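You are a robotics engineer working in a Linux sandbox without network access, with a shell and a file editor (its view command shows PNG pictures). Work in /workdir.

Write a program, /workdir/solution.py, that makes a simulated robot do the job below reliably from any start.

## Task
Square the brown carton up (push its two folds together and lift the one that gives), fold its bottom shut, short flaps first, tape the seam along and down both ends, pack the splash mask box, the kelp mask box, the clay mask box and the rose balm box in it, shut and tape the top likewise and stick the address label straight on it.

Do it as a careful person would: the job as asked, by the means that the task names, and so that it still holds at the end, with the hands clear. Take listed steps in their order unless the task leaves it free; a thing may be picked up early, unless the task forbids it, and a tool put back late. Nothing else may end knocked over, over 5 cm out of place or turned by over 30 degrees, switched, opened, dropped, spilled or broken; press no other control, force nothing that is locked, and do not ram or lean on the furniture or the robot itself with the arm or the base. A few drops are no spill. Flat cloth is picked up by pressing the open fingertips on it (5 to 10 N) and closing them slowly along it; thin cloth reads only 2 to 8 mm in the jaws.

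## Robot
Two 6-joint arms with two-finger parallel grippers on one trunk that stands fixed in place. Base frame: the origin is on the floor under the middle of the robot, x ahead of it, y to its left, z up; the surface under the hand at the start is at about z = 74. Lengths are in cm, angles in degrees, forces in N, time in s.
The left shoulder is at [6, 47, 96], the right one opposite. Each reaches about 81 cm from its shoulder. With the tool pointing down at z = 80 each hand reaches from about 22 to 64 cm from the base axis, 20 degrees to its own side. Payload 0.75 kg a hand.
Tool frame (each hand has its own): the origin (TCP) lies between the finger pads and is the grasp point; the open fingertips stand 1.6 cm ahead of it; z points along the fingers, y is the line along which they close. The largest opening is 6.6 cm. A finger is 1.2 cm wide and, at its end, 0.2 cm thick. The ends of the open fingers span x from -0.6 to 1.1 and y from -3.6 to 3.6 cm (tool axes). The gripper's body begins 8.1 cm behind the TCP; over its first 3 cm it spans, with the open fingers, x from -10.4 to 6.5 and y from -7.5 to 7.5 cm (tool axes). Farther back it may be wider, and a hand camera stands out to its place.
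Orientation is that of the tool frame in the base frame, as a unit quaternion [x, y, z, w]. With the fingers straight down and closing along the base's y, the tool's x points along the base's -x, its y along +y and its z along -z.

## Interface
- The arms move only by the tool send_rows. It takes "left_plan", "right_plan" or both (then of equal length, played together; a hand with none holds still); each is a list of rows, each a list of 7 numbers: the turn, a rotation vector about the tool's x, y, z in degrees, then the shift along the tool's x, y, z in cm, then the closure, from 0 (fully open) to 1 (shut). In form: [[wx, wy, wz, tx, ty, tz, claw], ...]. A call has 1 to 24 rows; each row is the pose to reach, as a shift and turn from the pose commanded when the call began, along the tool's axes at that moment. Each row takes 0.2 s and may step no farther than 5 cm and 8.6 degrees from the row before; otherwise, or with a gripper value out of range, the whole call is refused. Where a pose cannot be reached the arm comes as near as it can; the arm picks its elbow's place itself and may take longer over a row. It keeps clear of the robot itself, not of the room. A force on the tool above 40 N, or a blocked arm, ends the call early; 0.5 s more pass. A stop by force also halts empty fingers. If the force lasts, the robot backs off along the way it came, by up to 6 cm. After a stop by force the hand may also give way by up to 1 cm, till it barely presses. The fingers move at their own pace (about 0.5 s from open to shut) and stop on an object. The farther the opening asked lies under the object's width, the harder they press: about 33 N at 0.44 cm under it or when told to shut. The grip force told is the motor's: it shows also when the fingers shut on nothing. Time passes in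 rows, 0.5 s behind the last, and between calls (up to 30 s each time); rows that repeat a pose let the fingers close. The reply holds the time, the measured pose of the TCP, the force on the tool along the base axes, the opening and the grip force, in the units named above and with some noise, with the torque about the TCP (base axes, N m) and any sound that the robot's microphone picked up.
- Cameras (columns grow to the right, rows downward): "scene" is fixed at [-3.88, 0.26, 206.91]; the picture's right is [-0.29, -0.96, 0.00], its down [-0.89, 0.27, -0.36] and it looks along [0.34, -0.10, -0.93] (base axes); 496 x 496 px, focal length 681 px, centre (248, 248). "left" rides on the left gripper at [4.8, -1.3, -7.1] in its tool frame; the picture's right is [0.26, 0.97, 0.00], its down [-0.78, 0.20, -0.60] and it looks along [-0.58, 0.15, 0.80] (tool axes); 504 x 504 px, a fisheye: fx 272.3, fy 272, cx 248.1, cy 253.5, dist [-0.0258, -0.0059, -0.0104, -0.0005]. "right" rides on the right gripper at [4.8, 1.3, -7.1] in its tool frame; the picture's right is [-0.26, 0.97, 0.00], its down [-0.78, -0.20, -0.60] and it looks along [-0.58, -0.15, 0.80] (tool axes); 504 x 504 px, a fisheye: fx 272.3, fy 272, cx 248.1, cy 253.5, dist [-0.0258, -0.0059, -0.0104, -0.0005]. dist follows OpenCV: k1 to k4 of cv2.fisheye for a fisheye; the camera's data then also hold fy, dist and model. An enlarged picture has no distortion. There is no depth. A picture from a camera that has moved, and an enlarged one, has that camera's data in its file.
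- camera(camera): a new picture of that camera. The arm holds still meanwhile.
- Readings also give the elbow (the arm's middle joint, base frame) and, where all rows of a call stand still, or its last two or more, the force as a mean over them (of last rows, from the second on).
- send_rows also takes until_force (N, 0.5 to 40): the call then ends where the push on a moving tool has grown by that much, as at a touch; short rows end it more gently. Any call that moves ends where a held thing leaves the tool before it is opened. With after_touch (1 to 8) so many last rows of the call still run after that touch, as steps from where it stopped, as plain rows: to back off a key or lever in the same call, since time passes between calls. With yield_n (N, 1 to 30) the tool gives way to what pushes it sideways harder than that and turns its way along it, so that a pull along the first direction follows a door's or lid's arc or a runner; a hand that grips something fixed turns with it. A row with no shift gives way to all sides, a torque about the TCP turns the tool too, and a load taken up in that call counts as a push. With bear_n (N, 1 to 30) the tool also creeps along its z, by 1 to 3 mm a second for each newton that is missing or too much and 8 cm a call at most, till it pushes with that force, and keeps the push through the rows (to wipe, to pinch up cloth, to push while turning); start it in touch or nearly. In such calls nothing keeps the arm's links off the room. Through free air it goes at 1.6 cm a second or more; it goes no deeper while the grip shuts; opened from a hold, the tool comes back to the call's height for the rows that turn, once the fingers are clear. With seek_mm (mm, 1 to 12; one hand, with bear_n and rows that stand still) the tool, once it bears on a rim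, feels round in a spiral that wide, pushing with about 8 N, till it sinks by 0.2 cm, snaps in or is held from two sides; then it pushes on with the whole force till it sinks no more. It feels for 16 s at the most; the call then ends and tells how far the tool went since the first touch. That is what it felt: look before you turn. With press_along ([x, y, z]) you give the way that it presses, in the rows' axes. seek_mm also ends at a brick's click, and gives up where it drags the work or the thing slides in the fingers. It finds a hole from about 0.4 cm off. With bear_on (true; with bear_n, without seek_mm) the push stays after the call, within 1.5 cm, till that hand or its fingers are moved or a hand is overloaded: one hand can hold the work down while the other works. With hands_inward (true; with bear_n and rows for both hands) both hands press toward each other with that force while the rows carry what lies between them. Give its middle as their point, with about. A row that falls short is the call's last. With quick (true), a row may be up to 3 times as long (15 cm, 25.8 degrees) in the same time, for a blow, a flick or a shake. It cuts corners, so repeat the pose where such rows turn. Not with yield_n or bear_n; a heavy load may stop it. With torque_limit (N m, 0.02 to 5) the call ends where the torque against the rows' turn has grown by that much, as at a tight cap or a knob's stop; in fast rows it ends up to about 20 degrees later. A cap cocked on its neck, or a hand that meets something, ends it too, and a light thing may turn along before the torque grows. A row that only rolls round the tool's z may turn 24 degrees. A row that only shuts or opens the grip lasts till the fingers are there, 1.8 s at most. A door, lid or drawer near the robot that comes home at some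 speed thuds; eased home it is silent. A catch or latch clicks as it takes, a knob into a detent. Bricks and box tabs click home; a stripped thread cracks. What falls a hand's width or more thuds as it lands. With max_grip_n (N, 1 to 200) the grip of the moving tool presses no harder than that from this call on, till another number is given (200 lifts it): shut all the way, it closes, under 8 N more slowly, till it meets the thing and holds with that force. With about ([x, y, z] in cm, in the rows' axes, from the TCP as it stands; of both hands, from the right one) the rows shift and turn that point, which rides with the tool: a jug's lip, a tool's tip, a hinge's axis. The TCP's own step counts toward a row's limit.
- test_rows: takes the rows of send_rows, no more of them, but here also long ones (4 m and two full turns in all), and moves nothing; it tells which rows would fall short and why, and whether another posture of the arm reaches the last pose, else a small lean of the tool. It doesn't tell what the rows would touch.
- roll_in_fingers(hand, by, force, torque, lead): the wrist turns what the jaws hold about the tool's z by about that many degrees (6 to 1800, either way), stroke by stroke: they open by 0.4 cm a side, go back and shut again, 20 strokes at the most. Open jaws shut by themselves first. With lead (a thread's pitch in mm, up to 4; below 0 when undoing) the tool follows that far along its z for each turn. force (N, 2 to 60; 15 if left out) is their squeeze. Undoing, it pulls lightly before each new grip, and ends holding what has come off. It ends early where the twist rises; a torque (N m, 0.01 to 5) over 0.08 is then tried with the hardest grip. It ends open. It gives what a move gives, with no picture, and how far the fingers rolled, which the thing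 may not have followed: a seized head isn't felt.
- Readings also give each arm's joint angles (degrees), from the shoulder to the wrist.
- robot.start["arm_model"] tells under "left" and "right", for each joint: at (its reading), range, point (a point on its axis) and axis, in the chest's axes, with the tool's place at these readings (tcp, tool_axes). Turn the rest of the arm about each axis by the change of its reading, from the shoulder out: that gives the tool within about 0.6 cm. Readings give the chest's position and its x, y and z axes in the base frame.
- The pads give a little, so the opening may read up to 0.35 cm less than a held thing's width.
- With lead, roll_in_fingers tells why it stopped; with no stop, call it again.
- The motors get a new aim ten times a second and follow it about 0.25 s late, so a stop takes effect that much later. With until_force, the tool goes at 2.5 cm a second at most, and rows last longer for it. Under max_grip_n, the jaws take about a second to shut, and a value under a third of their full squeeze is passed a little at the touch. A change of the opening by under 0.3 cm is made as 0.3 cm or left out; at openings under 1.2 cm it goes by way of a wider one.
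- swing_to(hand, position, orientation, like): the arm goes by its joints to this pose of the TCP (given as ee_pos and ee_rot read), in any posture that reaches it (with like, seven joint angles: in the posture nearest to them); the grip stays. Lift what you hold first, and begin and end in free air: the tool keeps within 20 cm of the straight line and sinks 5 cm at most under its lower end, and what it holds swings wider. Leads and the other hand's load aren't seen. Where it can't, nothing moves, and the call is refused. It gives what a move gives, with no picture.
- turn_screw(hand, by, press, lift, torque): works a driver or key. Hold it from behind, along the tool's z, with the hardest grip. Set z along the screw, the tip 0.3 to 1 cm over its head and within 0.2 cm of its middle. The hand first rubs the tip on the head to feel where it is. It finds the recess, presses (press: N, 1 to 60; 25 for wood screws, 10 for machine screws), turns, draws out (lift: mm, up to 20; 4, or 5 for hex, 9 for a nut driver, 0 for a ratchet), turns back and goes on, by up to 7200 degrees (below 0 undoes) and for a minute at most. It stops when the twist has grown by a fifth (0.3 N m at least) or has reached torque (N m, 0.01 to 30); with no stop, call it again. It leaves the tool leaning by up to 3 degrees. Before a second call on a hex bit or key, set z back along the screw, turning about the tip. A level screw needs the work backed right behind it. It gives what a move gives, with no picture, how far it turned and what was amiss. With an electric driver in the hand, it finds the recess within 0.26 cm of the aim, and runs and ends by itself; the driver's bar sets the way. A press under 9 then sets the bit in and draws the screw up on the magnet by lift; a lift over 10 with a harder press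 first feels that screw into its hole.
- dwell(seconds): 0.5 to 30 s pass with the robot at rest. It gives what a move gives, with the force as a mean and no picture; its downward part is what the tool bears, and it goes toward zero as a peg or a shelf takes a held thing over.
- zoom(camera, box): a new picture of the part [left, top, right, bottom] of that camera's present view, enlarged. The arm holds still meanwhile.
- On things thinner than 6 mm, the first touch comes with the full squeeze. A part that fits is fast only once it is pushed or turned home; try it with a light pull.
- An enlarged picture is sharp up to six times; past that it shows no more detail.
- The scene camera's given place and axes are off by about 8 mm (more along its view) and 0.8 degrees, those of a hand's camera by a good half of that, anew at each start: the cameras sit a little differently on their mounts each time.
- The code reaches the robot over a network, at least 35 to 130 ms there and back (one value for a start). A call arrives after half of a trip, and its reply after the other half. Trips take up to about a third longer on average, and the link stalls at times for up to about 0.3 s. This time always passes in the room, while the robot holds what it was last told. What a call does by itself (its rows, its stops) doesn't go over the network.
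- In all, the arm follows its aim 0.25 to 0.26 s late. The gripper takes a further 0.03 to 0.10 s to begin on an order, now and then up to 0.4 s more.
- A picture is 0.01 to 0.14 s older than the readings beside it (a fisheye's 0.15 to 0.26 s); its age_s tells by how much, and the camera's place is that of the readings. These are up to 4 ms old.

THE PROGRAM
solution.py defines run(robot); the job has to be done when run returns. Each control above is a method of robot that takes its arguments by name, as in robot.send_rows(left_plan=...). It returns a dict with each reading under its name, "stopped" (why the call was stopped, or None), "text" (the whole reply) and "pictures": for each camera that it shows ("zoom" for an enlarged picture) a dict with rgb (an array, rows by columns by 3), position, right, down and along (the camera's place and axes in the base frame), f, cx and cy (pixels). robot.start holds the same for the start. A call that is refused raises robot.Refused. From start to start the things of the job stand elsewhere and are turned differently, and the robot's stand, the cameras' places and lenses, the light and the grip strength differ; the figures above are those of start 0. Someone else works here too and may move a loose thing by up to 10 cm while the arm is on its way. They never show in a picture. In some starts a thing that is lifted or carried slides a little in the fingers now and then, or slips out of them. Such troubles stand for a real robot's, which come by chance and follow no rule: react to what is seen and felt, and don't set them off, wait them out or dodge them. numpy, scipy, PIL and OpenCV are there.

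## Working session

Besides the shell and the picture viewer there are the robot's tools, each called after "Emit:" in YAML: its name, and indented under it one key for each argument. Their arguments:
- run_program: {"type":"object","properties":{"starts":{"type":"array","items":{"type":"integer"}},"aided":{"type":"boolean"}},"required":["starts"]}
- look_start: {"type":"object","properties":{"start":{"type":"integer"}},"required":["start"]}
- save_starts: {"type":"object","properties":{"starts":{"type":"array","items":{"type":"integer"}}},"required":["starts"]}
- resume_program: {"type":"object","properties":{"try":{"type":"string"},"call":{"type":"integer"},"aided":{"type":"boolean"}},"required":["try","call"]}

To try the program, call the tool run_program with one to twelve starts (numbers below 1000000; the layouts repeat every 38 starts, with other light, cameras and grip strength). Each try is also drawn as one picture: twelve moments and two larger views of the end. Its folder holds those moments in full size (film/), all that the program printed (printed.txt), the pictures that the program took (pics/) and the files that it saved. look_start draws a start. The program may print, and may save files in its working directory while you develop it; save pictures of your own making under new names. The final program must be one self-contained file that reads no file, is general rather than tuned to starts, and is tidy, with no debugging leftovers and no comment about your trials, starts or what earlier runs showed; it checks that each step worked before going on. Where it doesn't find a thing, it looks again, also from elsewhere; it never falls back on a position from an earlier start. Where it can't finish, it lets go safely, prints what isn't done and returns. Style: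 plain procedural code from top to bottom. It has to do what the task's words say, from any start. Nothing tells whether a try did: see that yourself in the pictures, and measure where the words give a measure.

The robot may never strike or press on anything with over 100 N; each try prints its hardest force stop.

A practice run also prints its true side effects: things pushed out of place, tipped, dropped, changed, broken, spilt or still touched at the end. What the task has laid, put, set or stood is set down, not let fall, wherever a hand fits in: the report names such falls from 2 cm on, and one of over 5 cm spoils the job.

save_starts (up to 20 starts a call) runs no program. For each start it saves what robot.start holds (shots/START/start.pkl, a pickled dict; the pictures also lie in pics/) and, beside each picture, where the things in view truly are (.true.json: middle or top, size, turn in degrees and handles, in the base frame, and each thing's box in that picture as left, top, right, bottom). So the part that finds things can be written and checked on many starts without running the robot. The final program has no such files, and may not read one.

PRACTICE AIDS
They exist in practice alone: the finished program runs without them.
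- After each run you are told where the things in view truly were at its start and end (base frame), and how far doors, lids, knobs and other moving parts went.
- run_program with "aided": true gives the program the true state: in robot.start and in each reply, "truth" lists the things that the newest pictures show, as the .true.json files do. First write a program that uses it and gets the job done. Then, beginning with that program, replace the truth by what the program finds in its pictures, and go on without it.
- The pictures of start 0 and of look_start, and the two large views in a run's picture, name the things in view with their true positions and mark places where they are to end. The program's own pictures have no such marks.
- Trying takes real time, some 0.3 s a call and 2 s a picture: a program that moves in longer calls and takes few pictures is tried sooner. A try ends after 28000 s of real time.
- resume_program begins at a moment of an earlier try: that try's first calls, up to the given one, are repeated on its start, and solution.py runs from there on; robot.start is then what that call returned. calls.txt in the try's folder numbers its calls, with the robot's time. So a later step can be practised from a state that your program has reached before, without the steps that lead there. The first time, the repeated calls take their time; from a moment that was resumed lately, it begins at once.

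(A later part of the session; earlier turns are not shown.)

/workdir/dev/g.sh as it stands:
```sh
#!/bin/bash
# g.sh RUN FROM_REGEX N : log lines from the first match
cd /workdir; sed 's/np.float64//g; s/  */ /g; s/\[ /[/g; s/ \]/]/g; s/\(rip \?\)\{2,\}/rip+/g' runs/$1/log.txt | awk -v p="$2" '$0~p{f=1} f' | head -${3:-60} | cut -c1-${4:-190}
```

Emit:
run_program:
  starts: [22,5,10,2,17,13,19,7]
  aided: true

```text
start 22: the program ran to its end; ended at 2126 s after 1383 calls; force stops 0; side effects: none; picture: runs/115_start22/film.png
truly, at the start (base frame, cm): splash mask box middle [40.7, -0.2, 76.3], turned 0.0 degrees; brown carton inside top [50.7, -18.6, 81.8], turned -96.0 degrees; kelp mask box middle [57.7, -0.2, 75.8], turned 0.0 degrees; clay mask box middle [44.3, 8.6, 76.3], turned -63.0 degrees; rose balm box middle [34.2, 19.0, 75.6], turned -24.0 degrees; address label middle [57.7, 12.8, 81.5], turned -90.0 degrees; brown carton front bottom flap middle [46.3, -18.1, 74.2], turned to 0.0 degrees (shut 90.0, open 0.0); brown carton back bottom flap middle [44.8, -33.0, 75.1], turned to 0.0 degrees (shut 90.0, open 0.0); brown carton left bottom flap middle [47.0, -14.7, 74.8], turned to 0.0 degrees (shut 90.0, open 0.0); brown carton back wall middle [54.1, -34.0, 75.1], turned to 178.0 degrees (shut 90.0, open 0.0); brown carton left wall middle [55.9, -15.5, 74.8], turned to 2.0 degrees (shut 90.0, open 0.0); brown carton front top flap middle [64.9, -20.0, 74.2], turned to 0.0 degrees (shut 90.0, open 0.0); brown carton back top flap middle [63.5, -34.9, 75.1], turned to 0.0 degrees (shut 90.0, open 0.0); brown carton left top flap middle [64.9, -16.4, 74.8], turned to 0.0 degrees (shut 90.0, open 0.0); small pink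 bowl middle [38.2, 36.7, 75.8], turned -90.0 degrees; label feeder middle [60.3, 12.7, 77.7], turned -90.0 degrees
truly, at the end (base frame, cm): brown carton middle [34.7, -23.0, 79.7], turned 152.0 degrees; brown carton inside top [38.3, -16.2, 74.8], turned 152.0 degrees; address label middle [40.1, -13.5, 85.6], turned -118.0 degrees; red tape gun middle [48.7, -58.8, 76.9], turned 10.0 degrees; small pink bowl middle [38.2, 36.7, 75.8], turned -90.0 degrees; jade face roller middle [60.1, 41.8, 80.8], turned -90.0 degrees; drying stand middle [53.7, 41.7, 75.5], turned -90.0 degrees; brown carton front top flap middle [36.5, -19.6, 85.3], turned to 90.1 degrees (shut 90.0, open 0.0)
truly, parts that move: brown carton front bottom flap turns from 90 (shut) to 0 (open) degrees: 0 at the start, -39.7 to 90.7 on the way, 90 at the end; brown carton back bottom flap turns from 90 (shut) to 0 (open) degrees: 0 at the start, -39.5 to 90.7 on the way, 90 at the end; brown carton left bottom flap turns from 90 (shut) to 0 (open) degrees: 0 at the start, 0 to 149.5 on the way, 89.7 at the end; brown carton back wall turns from 90 (shut) to 0 (open) degrees: 178 at the start, 45 to 178 on the way, 90.1 at the end; brown carton left wall turns from 90 (shut) to 0 (open) degrees: 2 at the start, 2 to 135 on the way, 89.9 at the end; brown carton front top flap turns from 90 (shut) to 0 (open) degrees: 0 at the start, -70.2 to 90.3 on the way, 90.1 at the end; brown carton back top flap turns from 90 (shut) to 0 (open) degrees: 0 at the start, -73.5 to 90.3 on the way, 90.3 at the end; brown carton left top flap turns from 90 (shut) to 0 (open) degrees: 0 at the start, 0 to 135.3 on the way, 90 at the end
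SAVED s0 198.5
SAVED s1 204.5
SAVED s2 511.4
SAVED s3 747.1
Trouble: the tape gun caught on something.
SAVED s4 1111.8
SAVED s5 1235.8
SAVED s6 1571.6
SAVED s7 1756.0
SAVED s8 1979.3
SAVED s9 2118.0
The carton is packed, taped and labelled.

start 5: the program ran to its end; ended at 1852 s after 1245 calls; force stops 0; side effects: none; picture: runs/115_start5/film.png
truly, at the start (base frame, cm): brown carton middle [46.5, -20.0, 74.2], turned -88.0 degrees; splash mask box middle [38.5, 3.5, 76.3], turned -17.0 degrees; brown carton inside top [41.6, -20.1, 81.8], turned -88.0 degrees; kelp mask box middle [54.0, 4.0, 75.8], turned -171.0 degrees; clay mask box middle [42.2, 18.9, 76.3], turned 178.0 degrees; rose balm box middle [28.9, 16.4, 75.6], turned 43.0 degrees; address label middle [54.4, 15.8, 81.5], turned -88.0 degrees; brown carton left bottom flap middle [37.4, -16.7, 74.8], turned to 0.0 degrees (shut 90.0, open 0.0); brown carton front bottom flap middle [37.1, -20.3, 74.2], turned to 0.0 degrees (shut 90.0, open 0.0); brown carton left wall middle [46.4, -16.4, 74.8], turned to 2.0 degrees (shut 90.0, open 0.0); label feeder middle [57.0, 15.9, 77.7], turned -88.0 degrees; brown carton back bottom flap middle [37.6, -35.2, 75.1], turned to 0.0 degrees (shut 90.0, open 0.0); small pink bowl middle [33.2, 36.7, 75.8], turned -90.0 degrees; brown carton back wall middle [47.0, -34.9, 75.1], turned to 178.0 degrees (shut 90.0, open 0.0); brown carton left top flap middle [55.4, -16.1, 74.8], turned to 0.0 degrees (shut 90.0, open 0.0); brown carton front top flap middle [55.9, -19.6, 74.2], turned to 0.0 degrees (shut 90.0, open 0.0)
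truly, at the end (base frame, cm): brown carton middle [34.7, -14.6, 79.7], turned 147.0 degrees; address label middle [40.5, -5.2, 85.5], turned -123.0 degrees; kelp oil vial middle [29.7, 44.2, 76.8], turned -90.0 degrees; white clay brush middle [49.5, 41.7, 81.0], turned -90.0 degrees; red tape gun middle [45.9, -59.5, 76.9], turned 9.0 degrees; pink massage stone middle [43.2, 41.8, 78.5], turned -90.0 degrees; bamboo tray middle [42.7, 60.2, 75.5], turned -90.0 degrees; jade face roller middle [55.1, 41.8, 80.8], turned -90.0 degrees; small pink bowl middle [33.2, 36.7, 75.8], turned -90.0 degrees; drying stand middle [48.7, 41.7, 75.5], turned -90.0 degrees
truly, parts that move: brown carton left bottom flap turns from 90 (shut) to 0 (open) degrees: 0 at the start, 0 to 150.7 on the way, 89.7 at the end; brown carton front bottom flap turns from 90 (shut) to 0 (open) degrees: 0 at the start, -36.8 to 90.5 on the way, 90 at the end; brown carton left wall turns from 90 (shut) to 0 (open) degrees: 2 at the start, 2 to 135 on the way, 89.8 at the end; brown carton back bottom flap turns from 90 (shut) to 0 (open) degrees: 0 at the start, -46.8 to 90.6 on the way, 90 at the end; brown carton back wall turns from 90 (shut) to 0 (open) degrees: 178 at the start, 45 to 178 on the way, 90.2 at the end; brown carton left top flap turns from 90 (shut) to 0 (open) degrees: 0 at the start, 0 to 135.3 on the way, 89.9 at the end; brown carton front top flap turns from 90 (shut) to 0 (open) degrees: 0 at the start, -69.8 to 90.3 on the way, 90.1 at the end; brown carton back top flap turns from 90 (shut) to 0 (open) degrees: 0 at the start, -74.9 to 90.3 on the way, 90.2 at the end
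SAVED s0 195.7
SAVED s1 202.2
SAVED s2 522.6
SAVED s3 756.9
SAVED s4 927.8
SAVED s5 1044.5
SAVED s6 1336.8
SAVED s7 1520.4
SAVED s8 1754.7
SAVED s9 1844.5
The carton is packed, taped and labelled.

start 10: the program ran to its end; ended at 1978 s after 1270 calls; force stops 0; side effects: none; picture: runs/115_start10/film.png
truly, at the start (base frame, cm): brown carton middle [51.9, -24.6, 74.2], turned -72.0 degrees; splash mask box middle [40.2, -7.2, 76.3], turned 6.0 degrees; brown carton inside top [47.2, -26.1, 81.8], turned -72.0 degrees; kelp mask box middle [60.5, -3.5, 75.8], turned -63.0 degrees; clay mask box middle [45.7, 3.0, 76.3], turned 173.0 degrees; rose balm box middle [43.7, 11.9, 75.6], turned -98.0 degrees; address label middle [56.0, 11.1, 81.5], turned -80.0 degrees; brown carton back bottom flap middle [47.6, -41.7, 75.1], turned to 0.0 degrees (shut 90.0, open 0.0); brown carton front bottom flap middle [43.0, -27.5, 74.2], turned to 0.0 degrees (shut 90.0, open 0.0); brown carton left bottom flap middle [42.3, -24.0, 74.8], turned to 0.0 degrees (shut 90.0, open 0.0); brown carton back wall middle [56.5, -38.8, 75.1], turned to 178.0 degrees (shut 90.0, open 0.0); brown carton left wall middle [50.8, -21.2, 74.8], turned to 2.0 degrees (shut 90.0, open 0.0); label feeder middle [58.6, 11.5, 77.7], turned -80.0 degrees; small pink bowl middle [38.2, 31.7, 75.8], turned -90.0 degrees; brown carton back top flap middle [65.5, -35.9, 75.1], turned to 0.0 degrees (shut 90.0, open 0.0); brown carton front top flap middle [60.8, -21.6, 74.2], turned to 0.0 degrees (shut 90.0, open 0.0)
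truly, at the end (base frame, cm): brown carton middle [34.6, -22.3, 79.7], turned 152.0 degrees; brown carton inside top [38.2, -15.5, 74.8], turned 152.0 degrees; address label middle [39.6, -12.5, 85.5], turned -118.0 degrees; red tape gun middle [59.1, -64.9, 76.9], turned 12.0 degrees; brown carton front top flap middle [36.4, -19.0, 85.3], turned to 90.0 degrees (shut 90.0, open 0.0)
truly, parts that move: brown carton back bottom flap turns from 90 (shut) to 0 (open) degrees: 0 at the start, -49.6 to 90.6 on the way, 90 at the end; brown carton front bottom flap turns from 90 (shut) to 0 (open) degrees: 0 at the start, -35.6 to 90.6 on the way, 90 at the end; brown carton left bottom flap turns from 90 (shut) to 0 (open) degrees: 0 at the start, -1.4 to 149.9 on the way, 89.7 at the end; brown carton back wall turns from 90 (shut) to 0 (open) degrees: 178 at the start, 45 to 178 on the way, 90.1 at the end; brown carton left wall turns from 90 (shut) to 0 (open) degrees: 2 at the start, 2 to 135 on the way, 89.9 at the end; brown carton back top flap turns from 90 (shut) to 0 (open) degrees: 0 at the start, -75.3 to 90.4 on the way, 90.3 at the end; brown carton front top flap turns from 90 (shut) to 0 (open) degrees: 0 at the start, -71.7 to 90.4 on the way, 90 at the end; brown carton left top flap turns from 90 (shut) to 0 (open) degrees: 0 at the start, 0 to 135.3 on the way, 90 at the end
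SAVED s0 200.7
SAVED s1 206.8
SAVED s2 520.6
SAVED s3 760.3
SAVED s4 991.4
SAVED s5 1112.9
SAVED s6 1419.9
SAVED s7 1605.9
SAVED s8 1830.2
SAVED s9 1970.9
The carton is packed, taped and labelled.

start 2: the program ran to its end; ended at 1402 s after 730 calls; force stops 0; side effects: none; picture: runs/115_start2/film.png
truly, at the start (base frame, cm): brown carton middle [41.2, -8.3, 74.2], turned -90.0 degrees; splash mask box middle [35.7, 9.8, 76.3], turned 0.0 degrees; brown carton inside top [36.2, -8.3, 81.8], turned -90.0 degrees; kelp mask box middle [54.0, 9.1, 75.8], turned -61.0 degrees; clay mask box middle [43.7, 31.9, 76.3], turned -104.0 degrees; rose balm box middle [31.2, 24.7, 75.6], turned 108.0 degrees; address label middle [52.7, 22.8, 81.5], turned -90.0 degrees; brown carton front bottom flap middle [31.8, -8.3, 74.2], turned to 0.0 degrees (shut 90.0, open 0.0); brown carton left bottom flap middle [32.2, -4.7, 74.8], turned to 0.0 degrees (shut 90.0, open 0.0); brown carton back bottom flap middle [31.8, -23.2, 75.1], turned to 0.0 degrees (shut 90.0, open 0.0); brown carton left wall middle [41.2, -4.7, 74.8], turned to 2.0 degrees (shut 90.0, open 0.0); brown carton back wall middle [41.2, -23.2, 75.1], turned to 178.0 degrees (shut 90.0, open 0.0); label feeder middle [55.3, 22.7, 77.7], turned -90.0 degrees; brown carton left top flap middle [50.2, -4.7, 74.8], turned to 0.0 degrees (shut 90.0, open 0.0); brown carton front top flap middle [50.6, -8.3, 74.2], turned to 0.0 degrees (shut 90.0, open 0.0); brown carton back top flap middle [50.6, -23.2, 75.1], turned to 0.0 degrees (shut 90.0, open 0.0)
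truly, at the end (base frame, cm): brown carton middle [35.3, -17.3, 87.1], turned -34.0 degrees; splash mask box middle [30.7, 36.4, 76.3], turned 1.0 degrees; brown carton inside top [39.7, -11.0, 92.1], turned -34.0 degrees; kelp mask box middle [57.4, 35.8, 75.8], turned -1.0 degrees; clay mask box middle [43.7, 31.9, 76.3], turned -104.0 degrees; rose balm box middle [31.2, 24.7, 75.6], turned 108.0 degrees; address label middle [52.7, 22.8, 81.5], turned -90.0 degrees; white clay brush middle [49.5, 51.7, 81.0], turned -90.0 degrees; pink massage stone middle [43.2, 51.8, 78.5], turned -90.0 degrees; kelp oil vial middle [29.7, 54.2, 76.8], turned -90.0 degrees; jade face roller middle [55.1, 51.8, 80.8], turned -90.0 degrees; small pink bowl middle [33.2, 46.7, 75.8], turned -90.0 degrees; drying stand middle [48.7, 51.7, 75.5], turned -90.0 degrees; bamboo tray middle [42.7, 70.2, 75.5], turned -90.0 degrees
truly, parts that move: brown carton front bottom flap turns from 90 (shut) to 0 (open) degrees: 0 at the start, -36.2 to 90.6 on the way, 53.4 at the end; brown carton left bottom flap turns from 90 (shut) to 0 (open) degrees: 0 at the start, 0 to 149.7 on the way, 90.9 at the end; brown carton back bottom flap turns from 90 (shut) to 0 (open) degrees: 0 at the start, -46.2 to 90.6 on the way, 53.4 at the end; brown carton left wall turns from 90 (shut) to 0 (open) degrees: 2 at the start, 2 to 135 on the way, 89.3 at the end; brown carton back wall turns from 90 (shut) to 0 (open) degrees: 178 at the start, 45 to 178 on the way, 90.7 at the end; brown carton left top flap turns from 90 (shut) to 0 (open) degrees: 0 at the start, 0 to 0 on the way, 0 at the end; brown carton front top flap turns from 90 (shut) to 0 (open) degrees: 0 at the start, 0 to 6.1 on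 the way, 0.6 at the end; brown carton back top flap turns from 90 (shut) to 0 (open) degrees: 0 at the start, -1.1 to 1.4 on the way, 1.2 at the end
SAVED s0 195.5
SAVED s1 201.1
SAVED s2 404.5
SAVED s3 637.3
Trouble: the gun slipped out of the fingers.
Trouble: the gun is not to be seen.
Trouble: the gun is not to be seen.
Trouble: the gun is not to be seen.
Trouble: the gun is not to be seen.
Not done: tape the bottom, turn the carton over, pack the boxes, fold the top shut, tape the top, stick the label on.

start 17: the program ran to its end; ended at 675 s after 441 calls; force stops 0; side effects: none; picture: runs/115_start17/film.png
truly, at the start (base frame, cm): brown carton middle [41.2, -8.3, 74.2], turned -90.0 degrees; splash mask box middle [35.7, 9.8, 76.3], turned 0.0 degrees; brown carton inside top [36.2, -8.3, 81.8], turned -90.0 degrees; kelp mask box middle [58.6, 9.8, 75.8], turned -82.0 degrees; clay mask box middle [42.7, 16.5, 76.3], turned -96.0 degrees; rose balm box middle [41.0, 25.3, 75.6], turned -36.0 degrees; address label middle [52.7, 22.8, 81.5], turned -90.0 degrees; brown carton back wall middle [41.2, -23.2, 75.1], turned to 178.0 degrees (shut 90.0, open 0.0); brown carton back bottom flap middle [31.8, -23.2, 75.1], turned to 0.0 degrees (shut 90.0, open 0.0); brown carton front bottom flap middle [31.8, -8.3, 74.2], turned to 0.0 degrees (shut 90.0, open 0.0); brown carton back top flap middle [50.6, -23.2, 75.1], turned to 0.0 degrees (shut 90.0, open 0.0); brown carton left wall middle [41.2, -4.7, 74.8], turned to 2.0 degrees (shut 90.0, open 0.0); brown carton left bottom flap middle [32.2, -4.7, 74.8], turned to 0.0 degrees (shut 90.0, open 0.0); brown carton front top flap middle [50.6, -8.3, 74.2], turned to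 0.0 degrees (shut 90.0, open 0.0); brown carton left top flap middle [50.2, -4.7, 74.8], turned to 0.0 degrees (shut 90.0, open 0.0); label feeder middle [55.3, 22.7, 77.7], turned -90.0 degrees
truly, at the end (base frame, cm): splash mask box middle [29.0, 25.2, 76.3], turned -121.0 degrees; kelp mask box middle [27.3, -42.5, 75.8], turned 0.0 degrees; clay mask box middle [53.4, 11.7, 76.3], turned -3.0 degrees; rose balm box middle [40.6, 29.6, 75.6], turned -90.0 degrees; address label middle [52.7, 22.8, 81.5], turned -90.0 degrees; red tape gun middle [43.6, -49.4, 76.9], turned 10.0 degrees
truly, parts that move: brown carton back wall turns from 90 (shut) to 0 (open) degrees: 178 at the start, 45 to 178 on the way, 102.9 at the end; brown carton back bottom flap turns from 90 (shut) to 0 (open) degrees: 0 at the start, -1.3 to 0 on the way, -1.3 at the end; brown carton front bottom flap turns from 90 (shut) to 0 (open) degrees: 0 at the start, 0 to 0.1 on the way, 0.1 at the end; brown carton back top flap turns from 90 (shut) to 0 (open) degrees: 0 at the start, 0 to 0 on the way, 0 at the end; brown carton left wall turns from 90 (shut) to 0 (open) degrees: 2 at the start, 2 to 135 on the way, 77.1 at the end; brown carton left bottom flap turns from 90 (shut) to 0 (open) degrees: 0 at the start, 0 to 0 on the way, 0 at the end; brown carton front top flap turns from 90 (shut) to 0 (open) degrees: 0 at the start, 0 to 1.1 on the way, 1.1 at the end; brown carton left top flap turns from 90 (shut) to 0 (open) degrees: 0 at the start, 0 to 0.8 on the way, 0.8 at the end
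SAVED s0 187.9
SAVED s1 194.4
SAVED s2 514.7
Trouble: a hand met something on its way.
Trouble: the carton does not look as it should.
Trouble: the carton does not look as it should.
Trouble: the carton does not look as it should.
Not done: fold its bottom shut, tape the bottom, turn the carton over, pack the boxes, fold the top shut, tape the top, stick the label on.

start 13: the program ran to its end; ended at 1771 s after 1185 calls; force stops 0; side effects: none; picture: runs/115_start13/film.png
truly, at the start (base frame, cm): brown carton middle [40.9, -7.4, 74.2], turned -69.0 degrees; splash mask box middle [46.3, 12.3, 76.3], turned 5.0 degrees; brown carton inside top [36.3, -9.2, 81.8], turned -69.0 degrees; kelp mask box middle [62.3, 18.1, 75.8], turned -155.0 degrees; clay mask box middle [45.4, 27.3, 76.3], turned 112.0 degrees; rose balm box middle [35.5, 22.3, 75.6], turned -65.0 degrees; address label middle [57.1, 31.0, 81.5], turned -79.0 degrees; brown carton left bottom flap middle [31.2, -7.4, 74.8], turned to 0.0 degrees (shut 90.0, open 0.0); brown carton front bottom flap middle [32.1, -10.9, 74.2], turned to 0.0 degrees (shut 90.0, open 0.0); brown carton left wall middle [39.6, -4.2, 74.8], turned to 2.0 degrees (shut 90.0, open 0.0); brown carton back bottom flap middle [37.6, -24.8, 75.1], turned to 0.0 degrees (shut 90.0, open 0.0); brown carton back wall middle [46.3, -21.4, 75.1], turned to 178.0 degrees (shut 90.0, open 0.0); brown carton left top flap middle [48.0, -0.9, 74.8], turned to 0.0 degrees (shut 90.0, open 0.0); brown carton front top flap middle [49.6, -4.0, 74.2], turned to 0.0 degrees (shut 90.0, open 0.0); brown carton back top flap middle [55.1, -18.0, 75.1], turned to 0.0 degrees (shut 90.0, open 0.0); label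 feeder middle [59.7, 31.5, 77.7], turned -79.0 degrees
truly, at the end (base frame, cm): brown carton middle [34.2, -15.3, 79.7], turned 147.0 degrees; brown carton inside top [38.4, -8.9, 74.8], turned 147.0 degrees; address label middle [39.9, -5.8, 85.5], turned -124.0 degrees; kelp oil vial middle [34.7, 59.2, 76.8], turned -90.0 degrees; pink massage stone middle [48.2, 56.8, 78.5], turned -90.0 degrees; small pink bowl middle [38.2, 51.7, 75.8], turned -90.0 degrees; white clay brush middle [54.5, 56.7, 81.0], turned -90.0 degrees; jade face roller middle [60.1, 56.8, 80.8], turned -90.0 degrees; drying stand middle [53.7, 56.7, 75.5], turned -90.0 degrees; red tape gun middle [54.7, -45.6, 76.9], turned 8.0 degrees; bamboo tray middle [47.7, 75.2, 75.5], turned -90.0 degrees
truly, parts that move: brown carton left bottom flap turns from 90 (shut) to 0 (open) degrees: 0 at the start, -1 to 150.7 on the way, 89.7 at the end; brown carton front bottom flap turns from 90 (shut) to 0 (open) degrees: 0 at the start, -36 to 90.5 on the way, 90 at the end; brown carton left wall turns from 90 (shut) to 0 (open) degrees: 2 at the start, 2 to 135 on the way, 89.8 at the end; brown carton back bottom flap turns from 90 (shut) to 0 (open) degrees: 0 at the start, -48.4 to 90.5 on the way, 90 at the end; brown carton back wall turns from 90 (shut) to 0 (open) degrees: 178 at the start, 45 to 178 on the way, 90.2 at the end; brown carton left top flap turns from 90 (shut) to 0 (open) degrees: 0 at the start, 0 to 135.3 on the way, 89.9 at the end; brown carton front top flap turns from 90 (shut) to 0 (open) degrees: 0 at the start, -70 to 90.4 on the way, 90.1 at the end; brown carton back top flap turns from 90 (shut) to 0 (open) degrees: 0 at the start, -74.5 to 90.4 on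 the way, 90.2 at the end
SAVED s0 191.3
SAVED s1 196.3
SAVED s2 407.0
SAVED s3 631.9
SAVED s4 805.2
SAVED s5 912.2
SAVED s6 1197.6
SAVED s7 1378.2
Trouble: the gun slipped out of the fingers.
SAVED s8 1672.4
SAVED s9 1763.7
The carton is packed, taped and labelled.

start 19: the program ran to its end; ended at 1975 s after 1276 calls; force stops 0; side effects: none; picture: runs/115_start19/film.png
truly, at the start (base frame, cm): brown carton middle [34.6, -9.3, 74.2], turned -66.0 degrees; splash mask box middle [33.9, 9.0, 76.3], turned 12.0 degrees; brown carton inside top [30.0, -11.3, 81.8], turned -66.0 degrees; kelp mask box middle [63.2, 16.5, 75.8], turned -105.0 degrees; clay mask box middle [31.2, 17.9, 76.3], turned 22.0 degrees; rose balm box middle [34.2, 29.3, 75.6], turned -23.0 degrees; address label middle [48.0, 25.5, 81.5], turned -96.0 degrees; label feeder middle [50.6, 25.2, 77.7], turned -96.0 degrees; white clay brush middle [49.5, 51.7, 81.0], turned -90.0 degrees; pink massage stone middle [43.2, 51.8, 78.5], turned -90.0 degrees; small pink bowl middle [33.2, 46.7, 75.8], turned -90.0 degrees; jade face roller middle [55.1, 51.8, 80.8], turned -90.0 degrees; brown carton left bottom flap middle [24.9, -9.8, 74.8], turned to 0.0 degrees (shut 90.0, open 0.0); brown carton left wall middle [33.1, -6.1, 74.8], turned to 2.0 degrees (shut 90.0, open 0.0); brown carton front bottom flap middle [26.0, -13.1, 74.2], turned to 0.0 degrees (shut 90.0, open 0.0); drying stand middle [48.7, 51.7, 75.5], turned -90.0 degrees
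truly, at the end (base frame, cm): brown carton middle [35.1, -15.6, 79.7], turned 146.0 degrees; brown carton inside top [39.4, -9.3, 74.8], turned 146.0 degrees; address label middle [41.1, -6.5, 85.5], turned -125.0 degrees; pink massage stone middle [43.2, 51.8, 78.5], turned -90.0 degrees; kelp oil vial middle [29.7, 54.2, 76.8], turned -90.0 degrees; small pink bowl middle [33.2, 46.7, 75.8], turned -90.0 degrees; drying stand middle [48.7, 51.7, 75.5], turned -90.0 degrees; red tape gun middle [47.7, -47.1, 76.9], turned 28.0 degrees
truly, parts that move: brown carton left bottom flap turns from 90 (shut) to 0 (open) degrees: 0 at the start, 0 to 150.2 on the way, 89.7 at the end; brown carton left wall turns from 90 (shut) to 0 (open) degrees: 2 at the start, 2 to 135 on the way, 89.9 at the end; brown carton front bottom flap turns from 90 (shut) to 0 (open) degrees: 0 at the start, -34.2 to 90.5 on the way, 90 at the end; brown carton back bottom flap turns from 90 (shut) to 0 (open) degrees: 0 at the start, -47.8 to 90.5 on the way, 90 at the end; brown carton left top flap turns from 90 (shut) to 0 (open) degrees: 0 at the start, 0 to 135.3 on the way, 90 at the end; brown carton front top flap turns from 90 (shut) to 0 (open) degrees: 0 at the start, -70.1 to 90.4 on the way, 90.1 at the end; brown carton back wall turns from 90 (shut) to 0 (open) degrees: 178 at the start, 45 to 178 on the way, 90.1 at the end; brown carton back top flap turns from 90 (shut) to 0 (open) degrees: 0 at the start, -72.6 to 90.4 on the way, 90.3 at the end
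SAVED s0 196.7
SAVED s1 203.0
SAVED s2 526.2
SAVED s3 765.6
SAVED s4 941.2
SAVED s5 1063.3
SAVED s6 1352.6
SAVED s7 1656.1
SAVED s8 1873.3
SAVED s9 1968.0
The carton is packed, taped and labelled.

start 7: the program ran to its end; ended at 1973 s after 1342 calls; force stops 0; side effects: order gun is still touched; order gun does not stay where it was left; picture: runs/115_start7/film.png
truly, at the start (base frame, cm): brown carton middle [44.7, -7.8, 74.2], turned -78.0 degrees; splash mask box middle [45.7, 16.7, 76.3], turned -41.0 degrees; brown carton inside top [39.8, -8.9, 81.8], turned -78.0 degrees; kelp mask box middle [65.8, 13.5, 75.8], turned 175.0 degrees; clay mask box middle [45.9, 31.6, 76.3], turned -174.0 degrees; rose balm box middle [31.9, 25.9, 75.6], turned -23.0 degrees; address label middle [59.8, 25.5, 81.5], turned -72.0 degrees; brown carton left bottom flap middle [35.1, -6.3, 74.8], turned to 0.0 degrees (shut 90.0, open 0.0); brown carton front bottom flap middle [35.5, -9.8, 74.2], turned to 0.0 degrees (shut 90.0, open 0.0); brown carton left wall middle [43.9, -4.4, 74.8], turned to 2.0 degrees (shut 90.0, open 0.0); brown carton back bottom flap middle [38.7, -24.5, 75.1], turned to 0.0 degrees (shut 90.0, open 0.0); label feeder middle [62.3, 26.3, 77.7], turned -72.0 degrees; brown carton back wall middle [47.9, -22.4, 75.1], turned to 178.0 degrees (shut 90.0, open 0.0); brown carton left top flap middle [52.7, -2.4, 74.8], turned to 0.0 degrees (shut 90.0, open 0.0); brown carton front top flap middle [53.8, -5.8, 74.2], turned to 0.0 degrees (shut 90.0, open 0.0); small pink bowl middle [38.2, 51.7, 75.8], turned -90.0 degrees
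truly, at the end (base frame, cm): brown carton middle [35.9, -16.6, 79.7], turned 146.0 degrees; address label middle [59.8, 25.5, 81.5], turned -72.0 degrees; red tape gun middle [41.2, -16.9, 107.5], turned -41.0 degrees; brown carton front top flap middle [38.0, -13.4, 85.3], turned to 90.3 degrees (shut 90.0, open 0.0); brown carton back top flap middle [42.3, -6.9, 85.3], turned to 90.3 degrees (shut 90.0, open 0.0); brown carton left top flap middle [46.2, -14.3, 84.9], turned to 90.0 degrees (shut 90.0, open 0.0); brown carton right top flap middle [34.0, -6.1, 84.9], turned to 90.0 degrees (shut 90.0, open 0.0); kelp oil vial middle [34.7, 59.2, 76.8], turned -90.0 degrees; brown carton left wall middle [49.4, -16.4, 79.7], turned to 89.7 degrees (shut 90.0, open 0.0); brown carton back wall middle [44.4, -3.8, 79.7], turned to 90.3 degrees (shut 90.0, open 0.0); brown carton right wall middle [30.8, -3.9, 79.7], turned to 89.7 degrees (shut 90.0, open 0.0); pink massage stone middle [48.2, 56.8, 78.5], turned -90.0 degrees; white clay brush middle [54.5, 56.7, 81.0], turned -90.0 degrees; small pink bowl middle [38.2, 51.7, 75.8], turned -90.0 degrees; jade face roller middle [60.1, 56.8, 80.8], turned -90.0 degrees; drying stand middle [53.7, 56.7, 75.5], turned -90.0 degrees
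truly, parts that move: brown carton left bottom flap turns from 90 (shut) to 0 (open) degrees: 0 at the start, -1.4 to 150.5 on the way, 89.7 at the end; brown carton front bottom flap turns from 90 (shut) to 0 (open) degrees: 0 at the start, -35.9 to 90.5 on the way, 90.1 at the end; brown carton left wall turns from 90 (shut) to 0 (open) degrees: 2 at the start, 2 to 135 on the way, 89.7 at the end; brown carton back bottom flap turns from 90 (shut) to 0 (open) degrees: 0 at the start, -47 to 90.6 on the way, 90 at the end; brown carton back wall turns from 90 (shut) to 0 (open) degrees: 178 at the start, 45 to 178 on the way, 90.3 at the end; brown carton left top flap turns from 90 (shut) to 0 (open) degrees: 0 at the start, 0 to 135.3 on the way, 90 at the end; brown carton front top flap turns from 90 (shut) to 0 (open) degrees: 0 at the start, -70.1 to 90.3 on the way, 90.3 at the end; brown carton back top flap turns from 90 (shut) to 0 (open) degrees: 0 at the start, -75.6 to 90.3 on the way, 90.3 at the end
SAVED s0 197.4
SAVED s1 202.9
SAVED s2 483.3
SAVED s3 725.1
SAVED s4 886.6
SAVED s5 1006.1
SAVED s6 1287.2
SAVED s7 1472.7
Trouble: the tape gun caught on something.
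Trouble: the tape gun caught on something.
Trouble: the tape gun caught on something.
Trouble: a hand met something on its way.
Trouble in freeing the hands: a hand met something on its way.
Not done: tape the top, stick the label on.
```

```bash
cd /workdir; echo 2; dev/g.sh 115_start2 '^== 4' 400 150 | grep -n -B7 -A6 -m1 "TROUBLE" ; echo 17; dev/g.sh 115_start17 '^level' 60 170 | tail -42
```

```text
2
5-1 span -0.2 [-0.59 -0.27 -0.44] [-0.04 0.02 0.14]
6- 664.5 C[35.7, -17.1, 87.3]y-34t91 fbf=53 kbf=53 kw=91 lbf=91 lw=89 rbf=92 rw=89
7-see 684.1 [39.52 -10.61 -33.79] corner 89.0 [53. 91. 52. 89.] 0.59
8- true 684.1 C[35.3, -17.3, 87.1]y-34t90 fbf=53 kbf=53 kw=91 lbf=91 lw=89 rbf=92 rw=89
9-confirm 700.0 gun True [47.2 -47.34 9.08] d [0.05 -0. -1.9] 0.56
10-gripped t707.4 r tip[40.02 -51.15 74.43] lag[0.11 -0.01 0.09] r[0.4 -0.1 -0.1] push[0. 0. 0.] F[0.8 0.6 3.1] w2.21 q[-16. 21. 144. 130. 18. 24.] 
11- ! 717.2 {'stopped': 'stopped in row 5 (right hand): the held thing left the tool; the commanded pose is now the measured one', 'heard': 'thud'}
12:TROUBLE the gun slipped out of the fingers 717.2
13- t717.2 l tip[32.09 57.07 106.85] lag[0. 0. 0.] r[0. 0. 0.] push[0. 0. 0.] F[0.7 0.5 0.] w6.6 q[-23. -21. 107. 2. 85. -2.] stopped in row 5 (right han
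14- t717.2 r tip[62.09 -30.17 110.93] lag[0. 0. 0.] r[0. 0. 0.] push[0. 0. 0.] F[-1.1 0.2 -0.4] w0.0 q[5. 25. 54. 35. 71. 1.] stopped in row 5 (right han
15-see 742.4 [39.51 -10.62 -33.76] corner 89.1 [53. 91. 52. 89.] 0.58
16- true 742.4 C[35.3, -17.3, 87.1]y-34t90 fbf=53 kbf=53 kw=91 lbf=91 lw=89 rbf=92 rw=89
17-find gun None 0.56 next [] cpu 72
18-find gun None 0.42 next ['0.32'] cpu 167
17
level [0.04 -0.02] out [0.36 -0.04] 0 1.62
 415.4 C[41.1, -7.2, 74.6]y-90t2 kw=178 lw=2 rw=2
lifted [-1.21 -1.22 -1.15 -1.1 -1.07 -1. -0.82 -0.53 -0.38]
 t426.4 r tip[39.52 -25.49 86.9] lag[0.42 -0.25 0.04] r[0.4 0.4 -0.1] push[-0.1 5.6 -2.2] F[1. -4.6 1.7] w1.76 q[19. 12. 115. 34. 49. -2.] 
 426.4 C[40.5, -7.0, 74.7]y-90t3 kw=122 lw=58 rw=58
see 439.9 [39.83 -7.2 -89.13] corner 20.2 [0. 0. 0. 0.] 0.54
 true 439.9 C[40.4, -7.0, 74.2]y-89t0 kw=162 lw=18 rw=18
squaring room 0.8
confirm 448.4 carton True [39.83 -7.22 -89.11] d [-0.01 -0.02 0.02] 0.57
level [0.04 -0.5] out [-0.11 -0.27] 16.69865190761104 3.56
 460.4 C[40.6, -7.0, 74.2]y-89t0 kw=166 lw=14 rw=14
lifted [0.08 0.09 0.27 0.08 0.37 0.46 0.33]
 t468.7 r tip[39.93 -17.78 88.61] lag[0.06 0.07 -0.57] r[0.8 0.3 -0.1] push[-0.1 3.5 -2.] F[-2.3 -4. 9.1] w3.73 q[30. 16. 105. 31. 50. 10.] 
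 468.7 C[40.4, -6.7, 74.5]y-89t2 kw=94 lw=86 rw=86
bears t470.5 r tip[39.97 -16.45 88.62] lag[-0. -0.3 -0.74] r[1. -0.5 0.2] push[-0. 3. -7.] F[-3.8 -3.7 14.5] w3.75 q[31. 16. 104. 31. 49. 12.] 
 470.5 C[40.4, -6.7, 74.5]y-89t2 kw=89 lw=91 rw=91
alone t472.4 r tip[39.96 -16.42 88.56] lag[0.01 -0.33 -0.68] r[1. -0.5 0.2] push[-0. 3. -7.] F[-2.5 -2.4 13.4] w3.7 q[31. 17. 104. 31. 49. 12.] 
 472.4 C[40.4, -6.7, 74.2]y-89t0 kw=90 lw=90 rw=90
100 t474.0 r tip[39.93 -14.45 88.47] lag[0.01 0.08 -0.24] r[0.4 -0.1 -0.1] push[-0. 3. -7.] F[-1.2 -1.8 9.2] w3.67 q[34. 19. 101. 29. 49. 16.] 
 474.0 C[40.4, -6.7, 74.2]y-89t0 kw=82 lw=98 rw=98
115 t475.8 r tip[39.8 -10.84 87.32] lag[0.08 -0.19 -0.26] r[0.7 -0.6 0.3] push[-0. 1.5 -6.] F[-0.2 -0.5 7.3] w3.65 q[38. 23. 97. 29. 47. 19.] 
 475.8 C[40.4, -6.7, 74.2]y-89t0 kw=66 lw=114 rw=114
134 t477.8 r tip[39.48 -7.99 84.21] lag[0.35 0.32 0.07] r[-0.3 0.4 0.6] push[0. 0. -5.] F[-4.8 -5.9 8.2] w3.54 q[41. 29. 93. 28. 45. 22.] 
 477.8 C[40.2, -7.6, 74.2]y-89t0 kw=45 lw=135 rw=135
see 513.1 [39.57 -8.29 -89.1] corner 93.6 [0. 0. 0. 0.] 0.53
 true 513.1 C[40.1, -8.0, 74.2]y-89t0 kw=87 lw=93 rw=93
== 3 fold its bottom shut 514.7 cpu 85
 ! 526.8 {'left hand out of reach, approached as far as the arm can': "row 2 (row 2: the arm would meet the robot's body; short by 1.0 cm and 2.0 degrees)"}
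TROUBLE a hand met something on its way 526.8
 t526.8 l tip[27.43 -5.06 89.31] lag[0. 0. 0.] r[0. 0. 0.] push[0. 0. 0.] F[-1.1 4. 4.6] w4.59 q[82. 35. 112. -130. 59. 65.] 
 t526.8 r tip[32.62 -57.62 106.99] lag[0. 0. 0.] r[0. 0. 0.] push[0. 0. 0.] F[-1.6 1.4 -1.3] w6.59 q[-23. -20. 106. 1. 85. -2.] 
TROUBLE the carton does not look as it should 567.7
 t567.7 l tip[27.41 12.18 100.28] lag[-0.04 0.13 -0.27] r[-0.8 -0.3 -0.4] push[0. 0. 0.] F[0.2 0.2 0.] w6.59 q[58. 1. 98. 0. 68. -15.] 
 t567.7 r tip[24.43 -25.94 99.63] lag[-0.08 0.17 0.38] r[-1.4 -0.8 0.5] push[0. 0. 0.] F[0.7 1.1 0.7] w6.59 q[50. -22. 122. -2. 68. -14.] 
TROUBLE the carton does not look as it should 611.0
 t611.0 l tip[27.31 11.92 99.99] lag[0.06 0.38 0.03] r[-0.2 0.1 -0.3] push[0. 0. 0.] F[-0.6 0.7 -0.7] w6.59 q[59. 2. 97. 0. 69. -15.] 
 t611.0 r tip[24.22 -25.39 99.91] lag[0.12 -0.38 0.1] r[0.3 0.1 0.6] push[0. 0. 0.] F[0.6 0.8 1.] w6.59 q[50. -22. 122. 0. 68. -15.] 
TROUBLE the carton does not look as it should 654.5
 t654.5 l tip[27.47 11.88 100.37] lag[-0.09 0.42 -0.35] r[-0.1 -0.1 -0.1] push[0. 0. 0.] F[-1.1 0. 0.1] w6.59 q[59. 2. 96. -0. 70. -15.] 
 t654.5 r tip[24.02 -25.89 99.98] lag[0.32 0.12 0.03] r[0.3 0.2 0.7] push[0. 0. 0.] F[1.1 0.9 0.2] w6.59 q[49. -23. 122. 1. 68. -16.] 
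```

View /workdir/runs/115_start2/film.png

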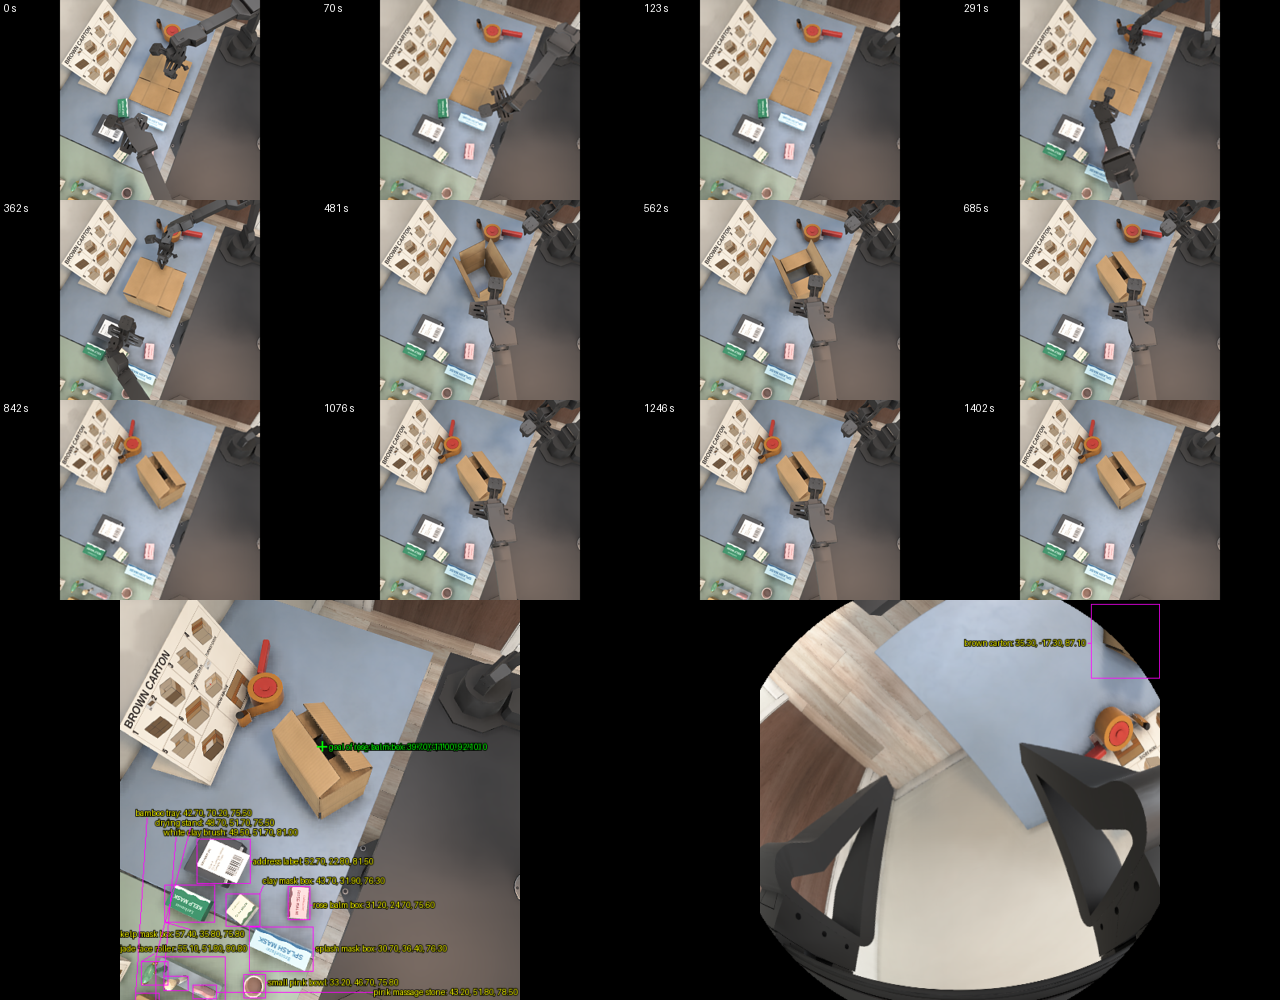

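```bash
cd /workdir; ls; wc -l src/*.py; ls runs | tail -20; cat dev/at.sh dev/g.sh dev/mk.sh
```

```text
__pycache__
dev
pics
runs
shots
solution.py
src
start0
view
   388 src/a_motion.py
   299 src/b_vision.py
   132 src/c_fit.py
   305 src/d_things.py
   165 src/e_boxes.py
   261 src/f_carton.py
    82 src/g_flaps.py
   102 src/h_over.py
   268 src/i_tape.py
   124 src/j_pack.py
   117 src/k_label.py
   219 src/l_plan.py
  2462 total
110_start36
110_start4
110_start5
111_start4
112_start1
112_start22
112_start28
112_start33
112_start6
112_start9
113_start9
114_start9
115_start10
115_start13
115_start17
115_start19
115_start2
115_start22
115_start5
115_start7
#!/bin/bash
# at.sh RUN : call numbers of the saved states
cd /workdir/runs/$1; grep SAVED printed.txt | while read a n t; do echo $n $t call $(awk -v t=$t '{for(i=1;i<=NF;i++) if($i+0==t && i>1){c=$1}} END{print c}' calls.txt); done
#!/bin/bash
# g.sh RUN FROM_REGEX N : log lines from the first match
cd /workdir; sed 's/np.float64//g; s/  */ /g; s/\[ /[/g; s/ \]/]/g; s/\(rip \?\)\{2,\}/rip+/g' runs/$1/log.txt | awk -v p="$2" '$0~p{f=1} f' | head -${3:-60} | cut -c1-${4:-190}
#!/bin/bash
# usage: mk.sh < experiment
cd /workdir; cat src/*.py dev/dev.py > dev/core.py; cat dev/core.py - > solution.py; python3 -m py_compile solution.py; python3 -m pyflakes solution.py 2>/dev/null | grep -i undefined
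cat src/*.py | grep -o "^def [a-z_0-9]*" | sort | uniq -d
```

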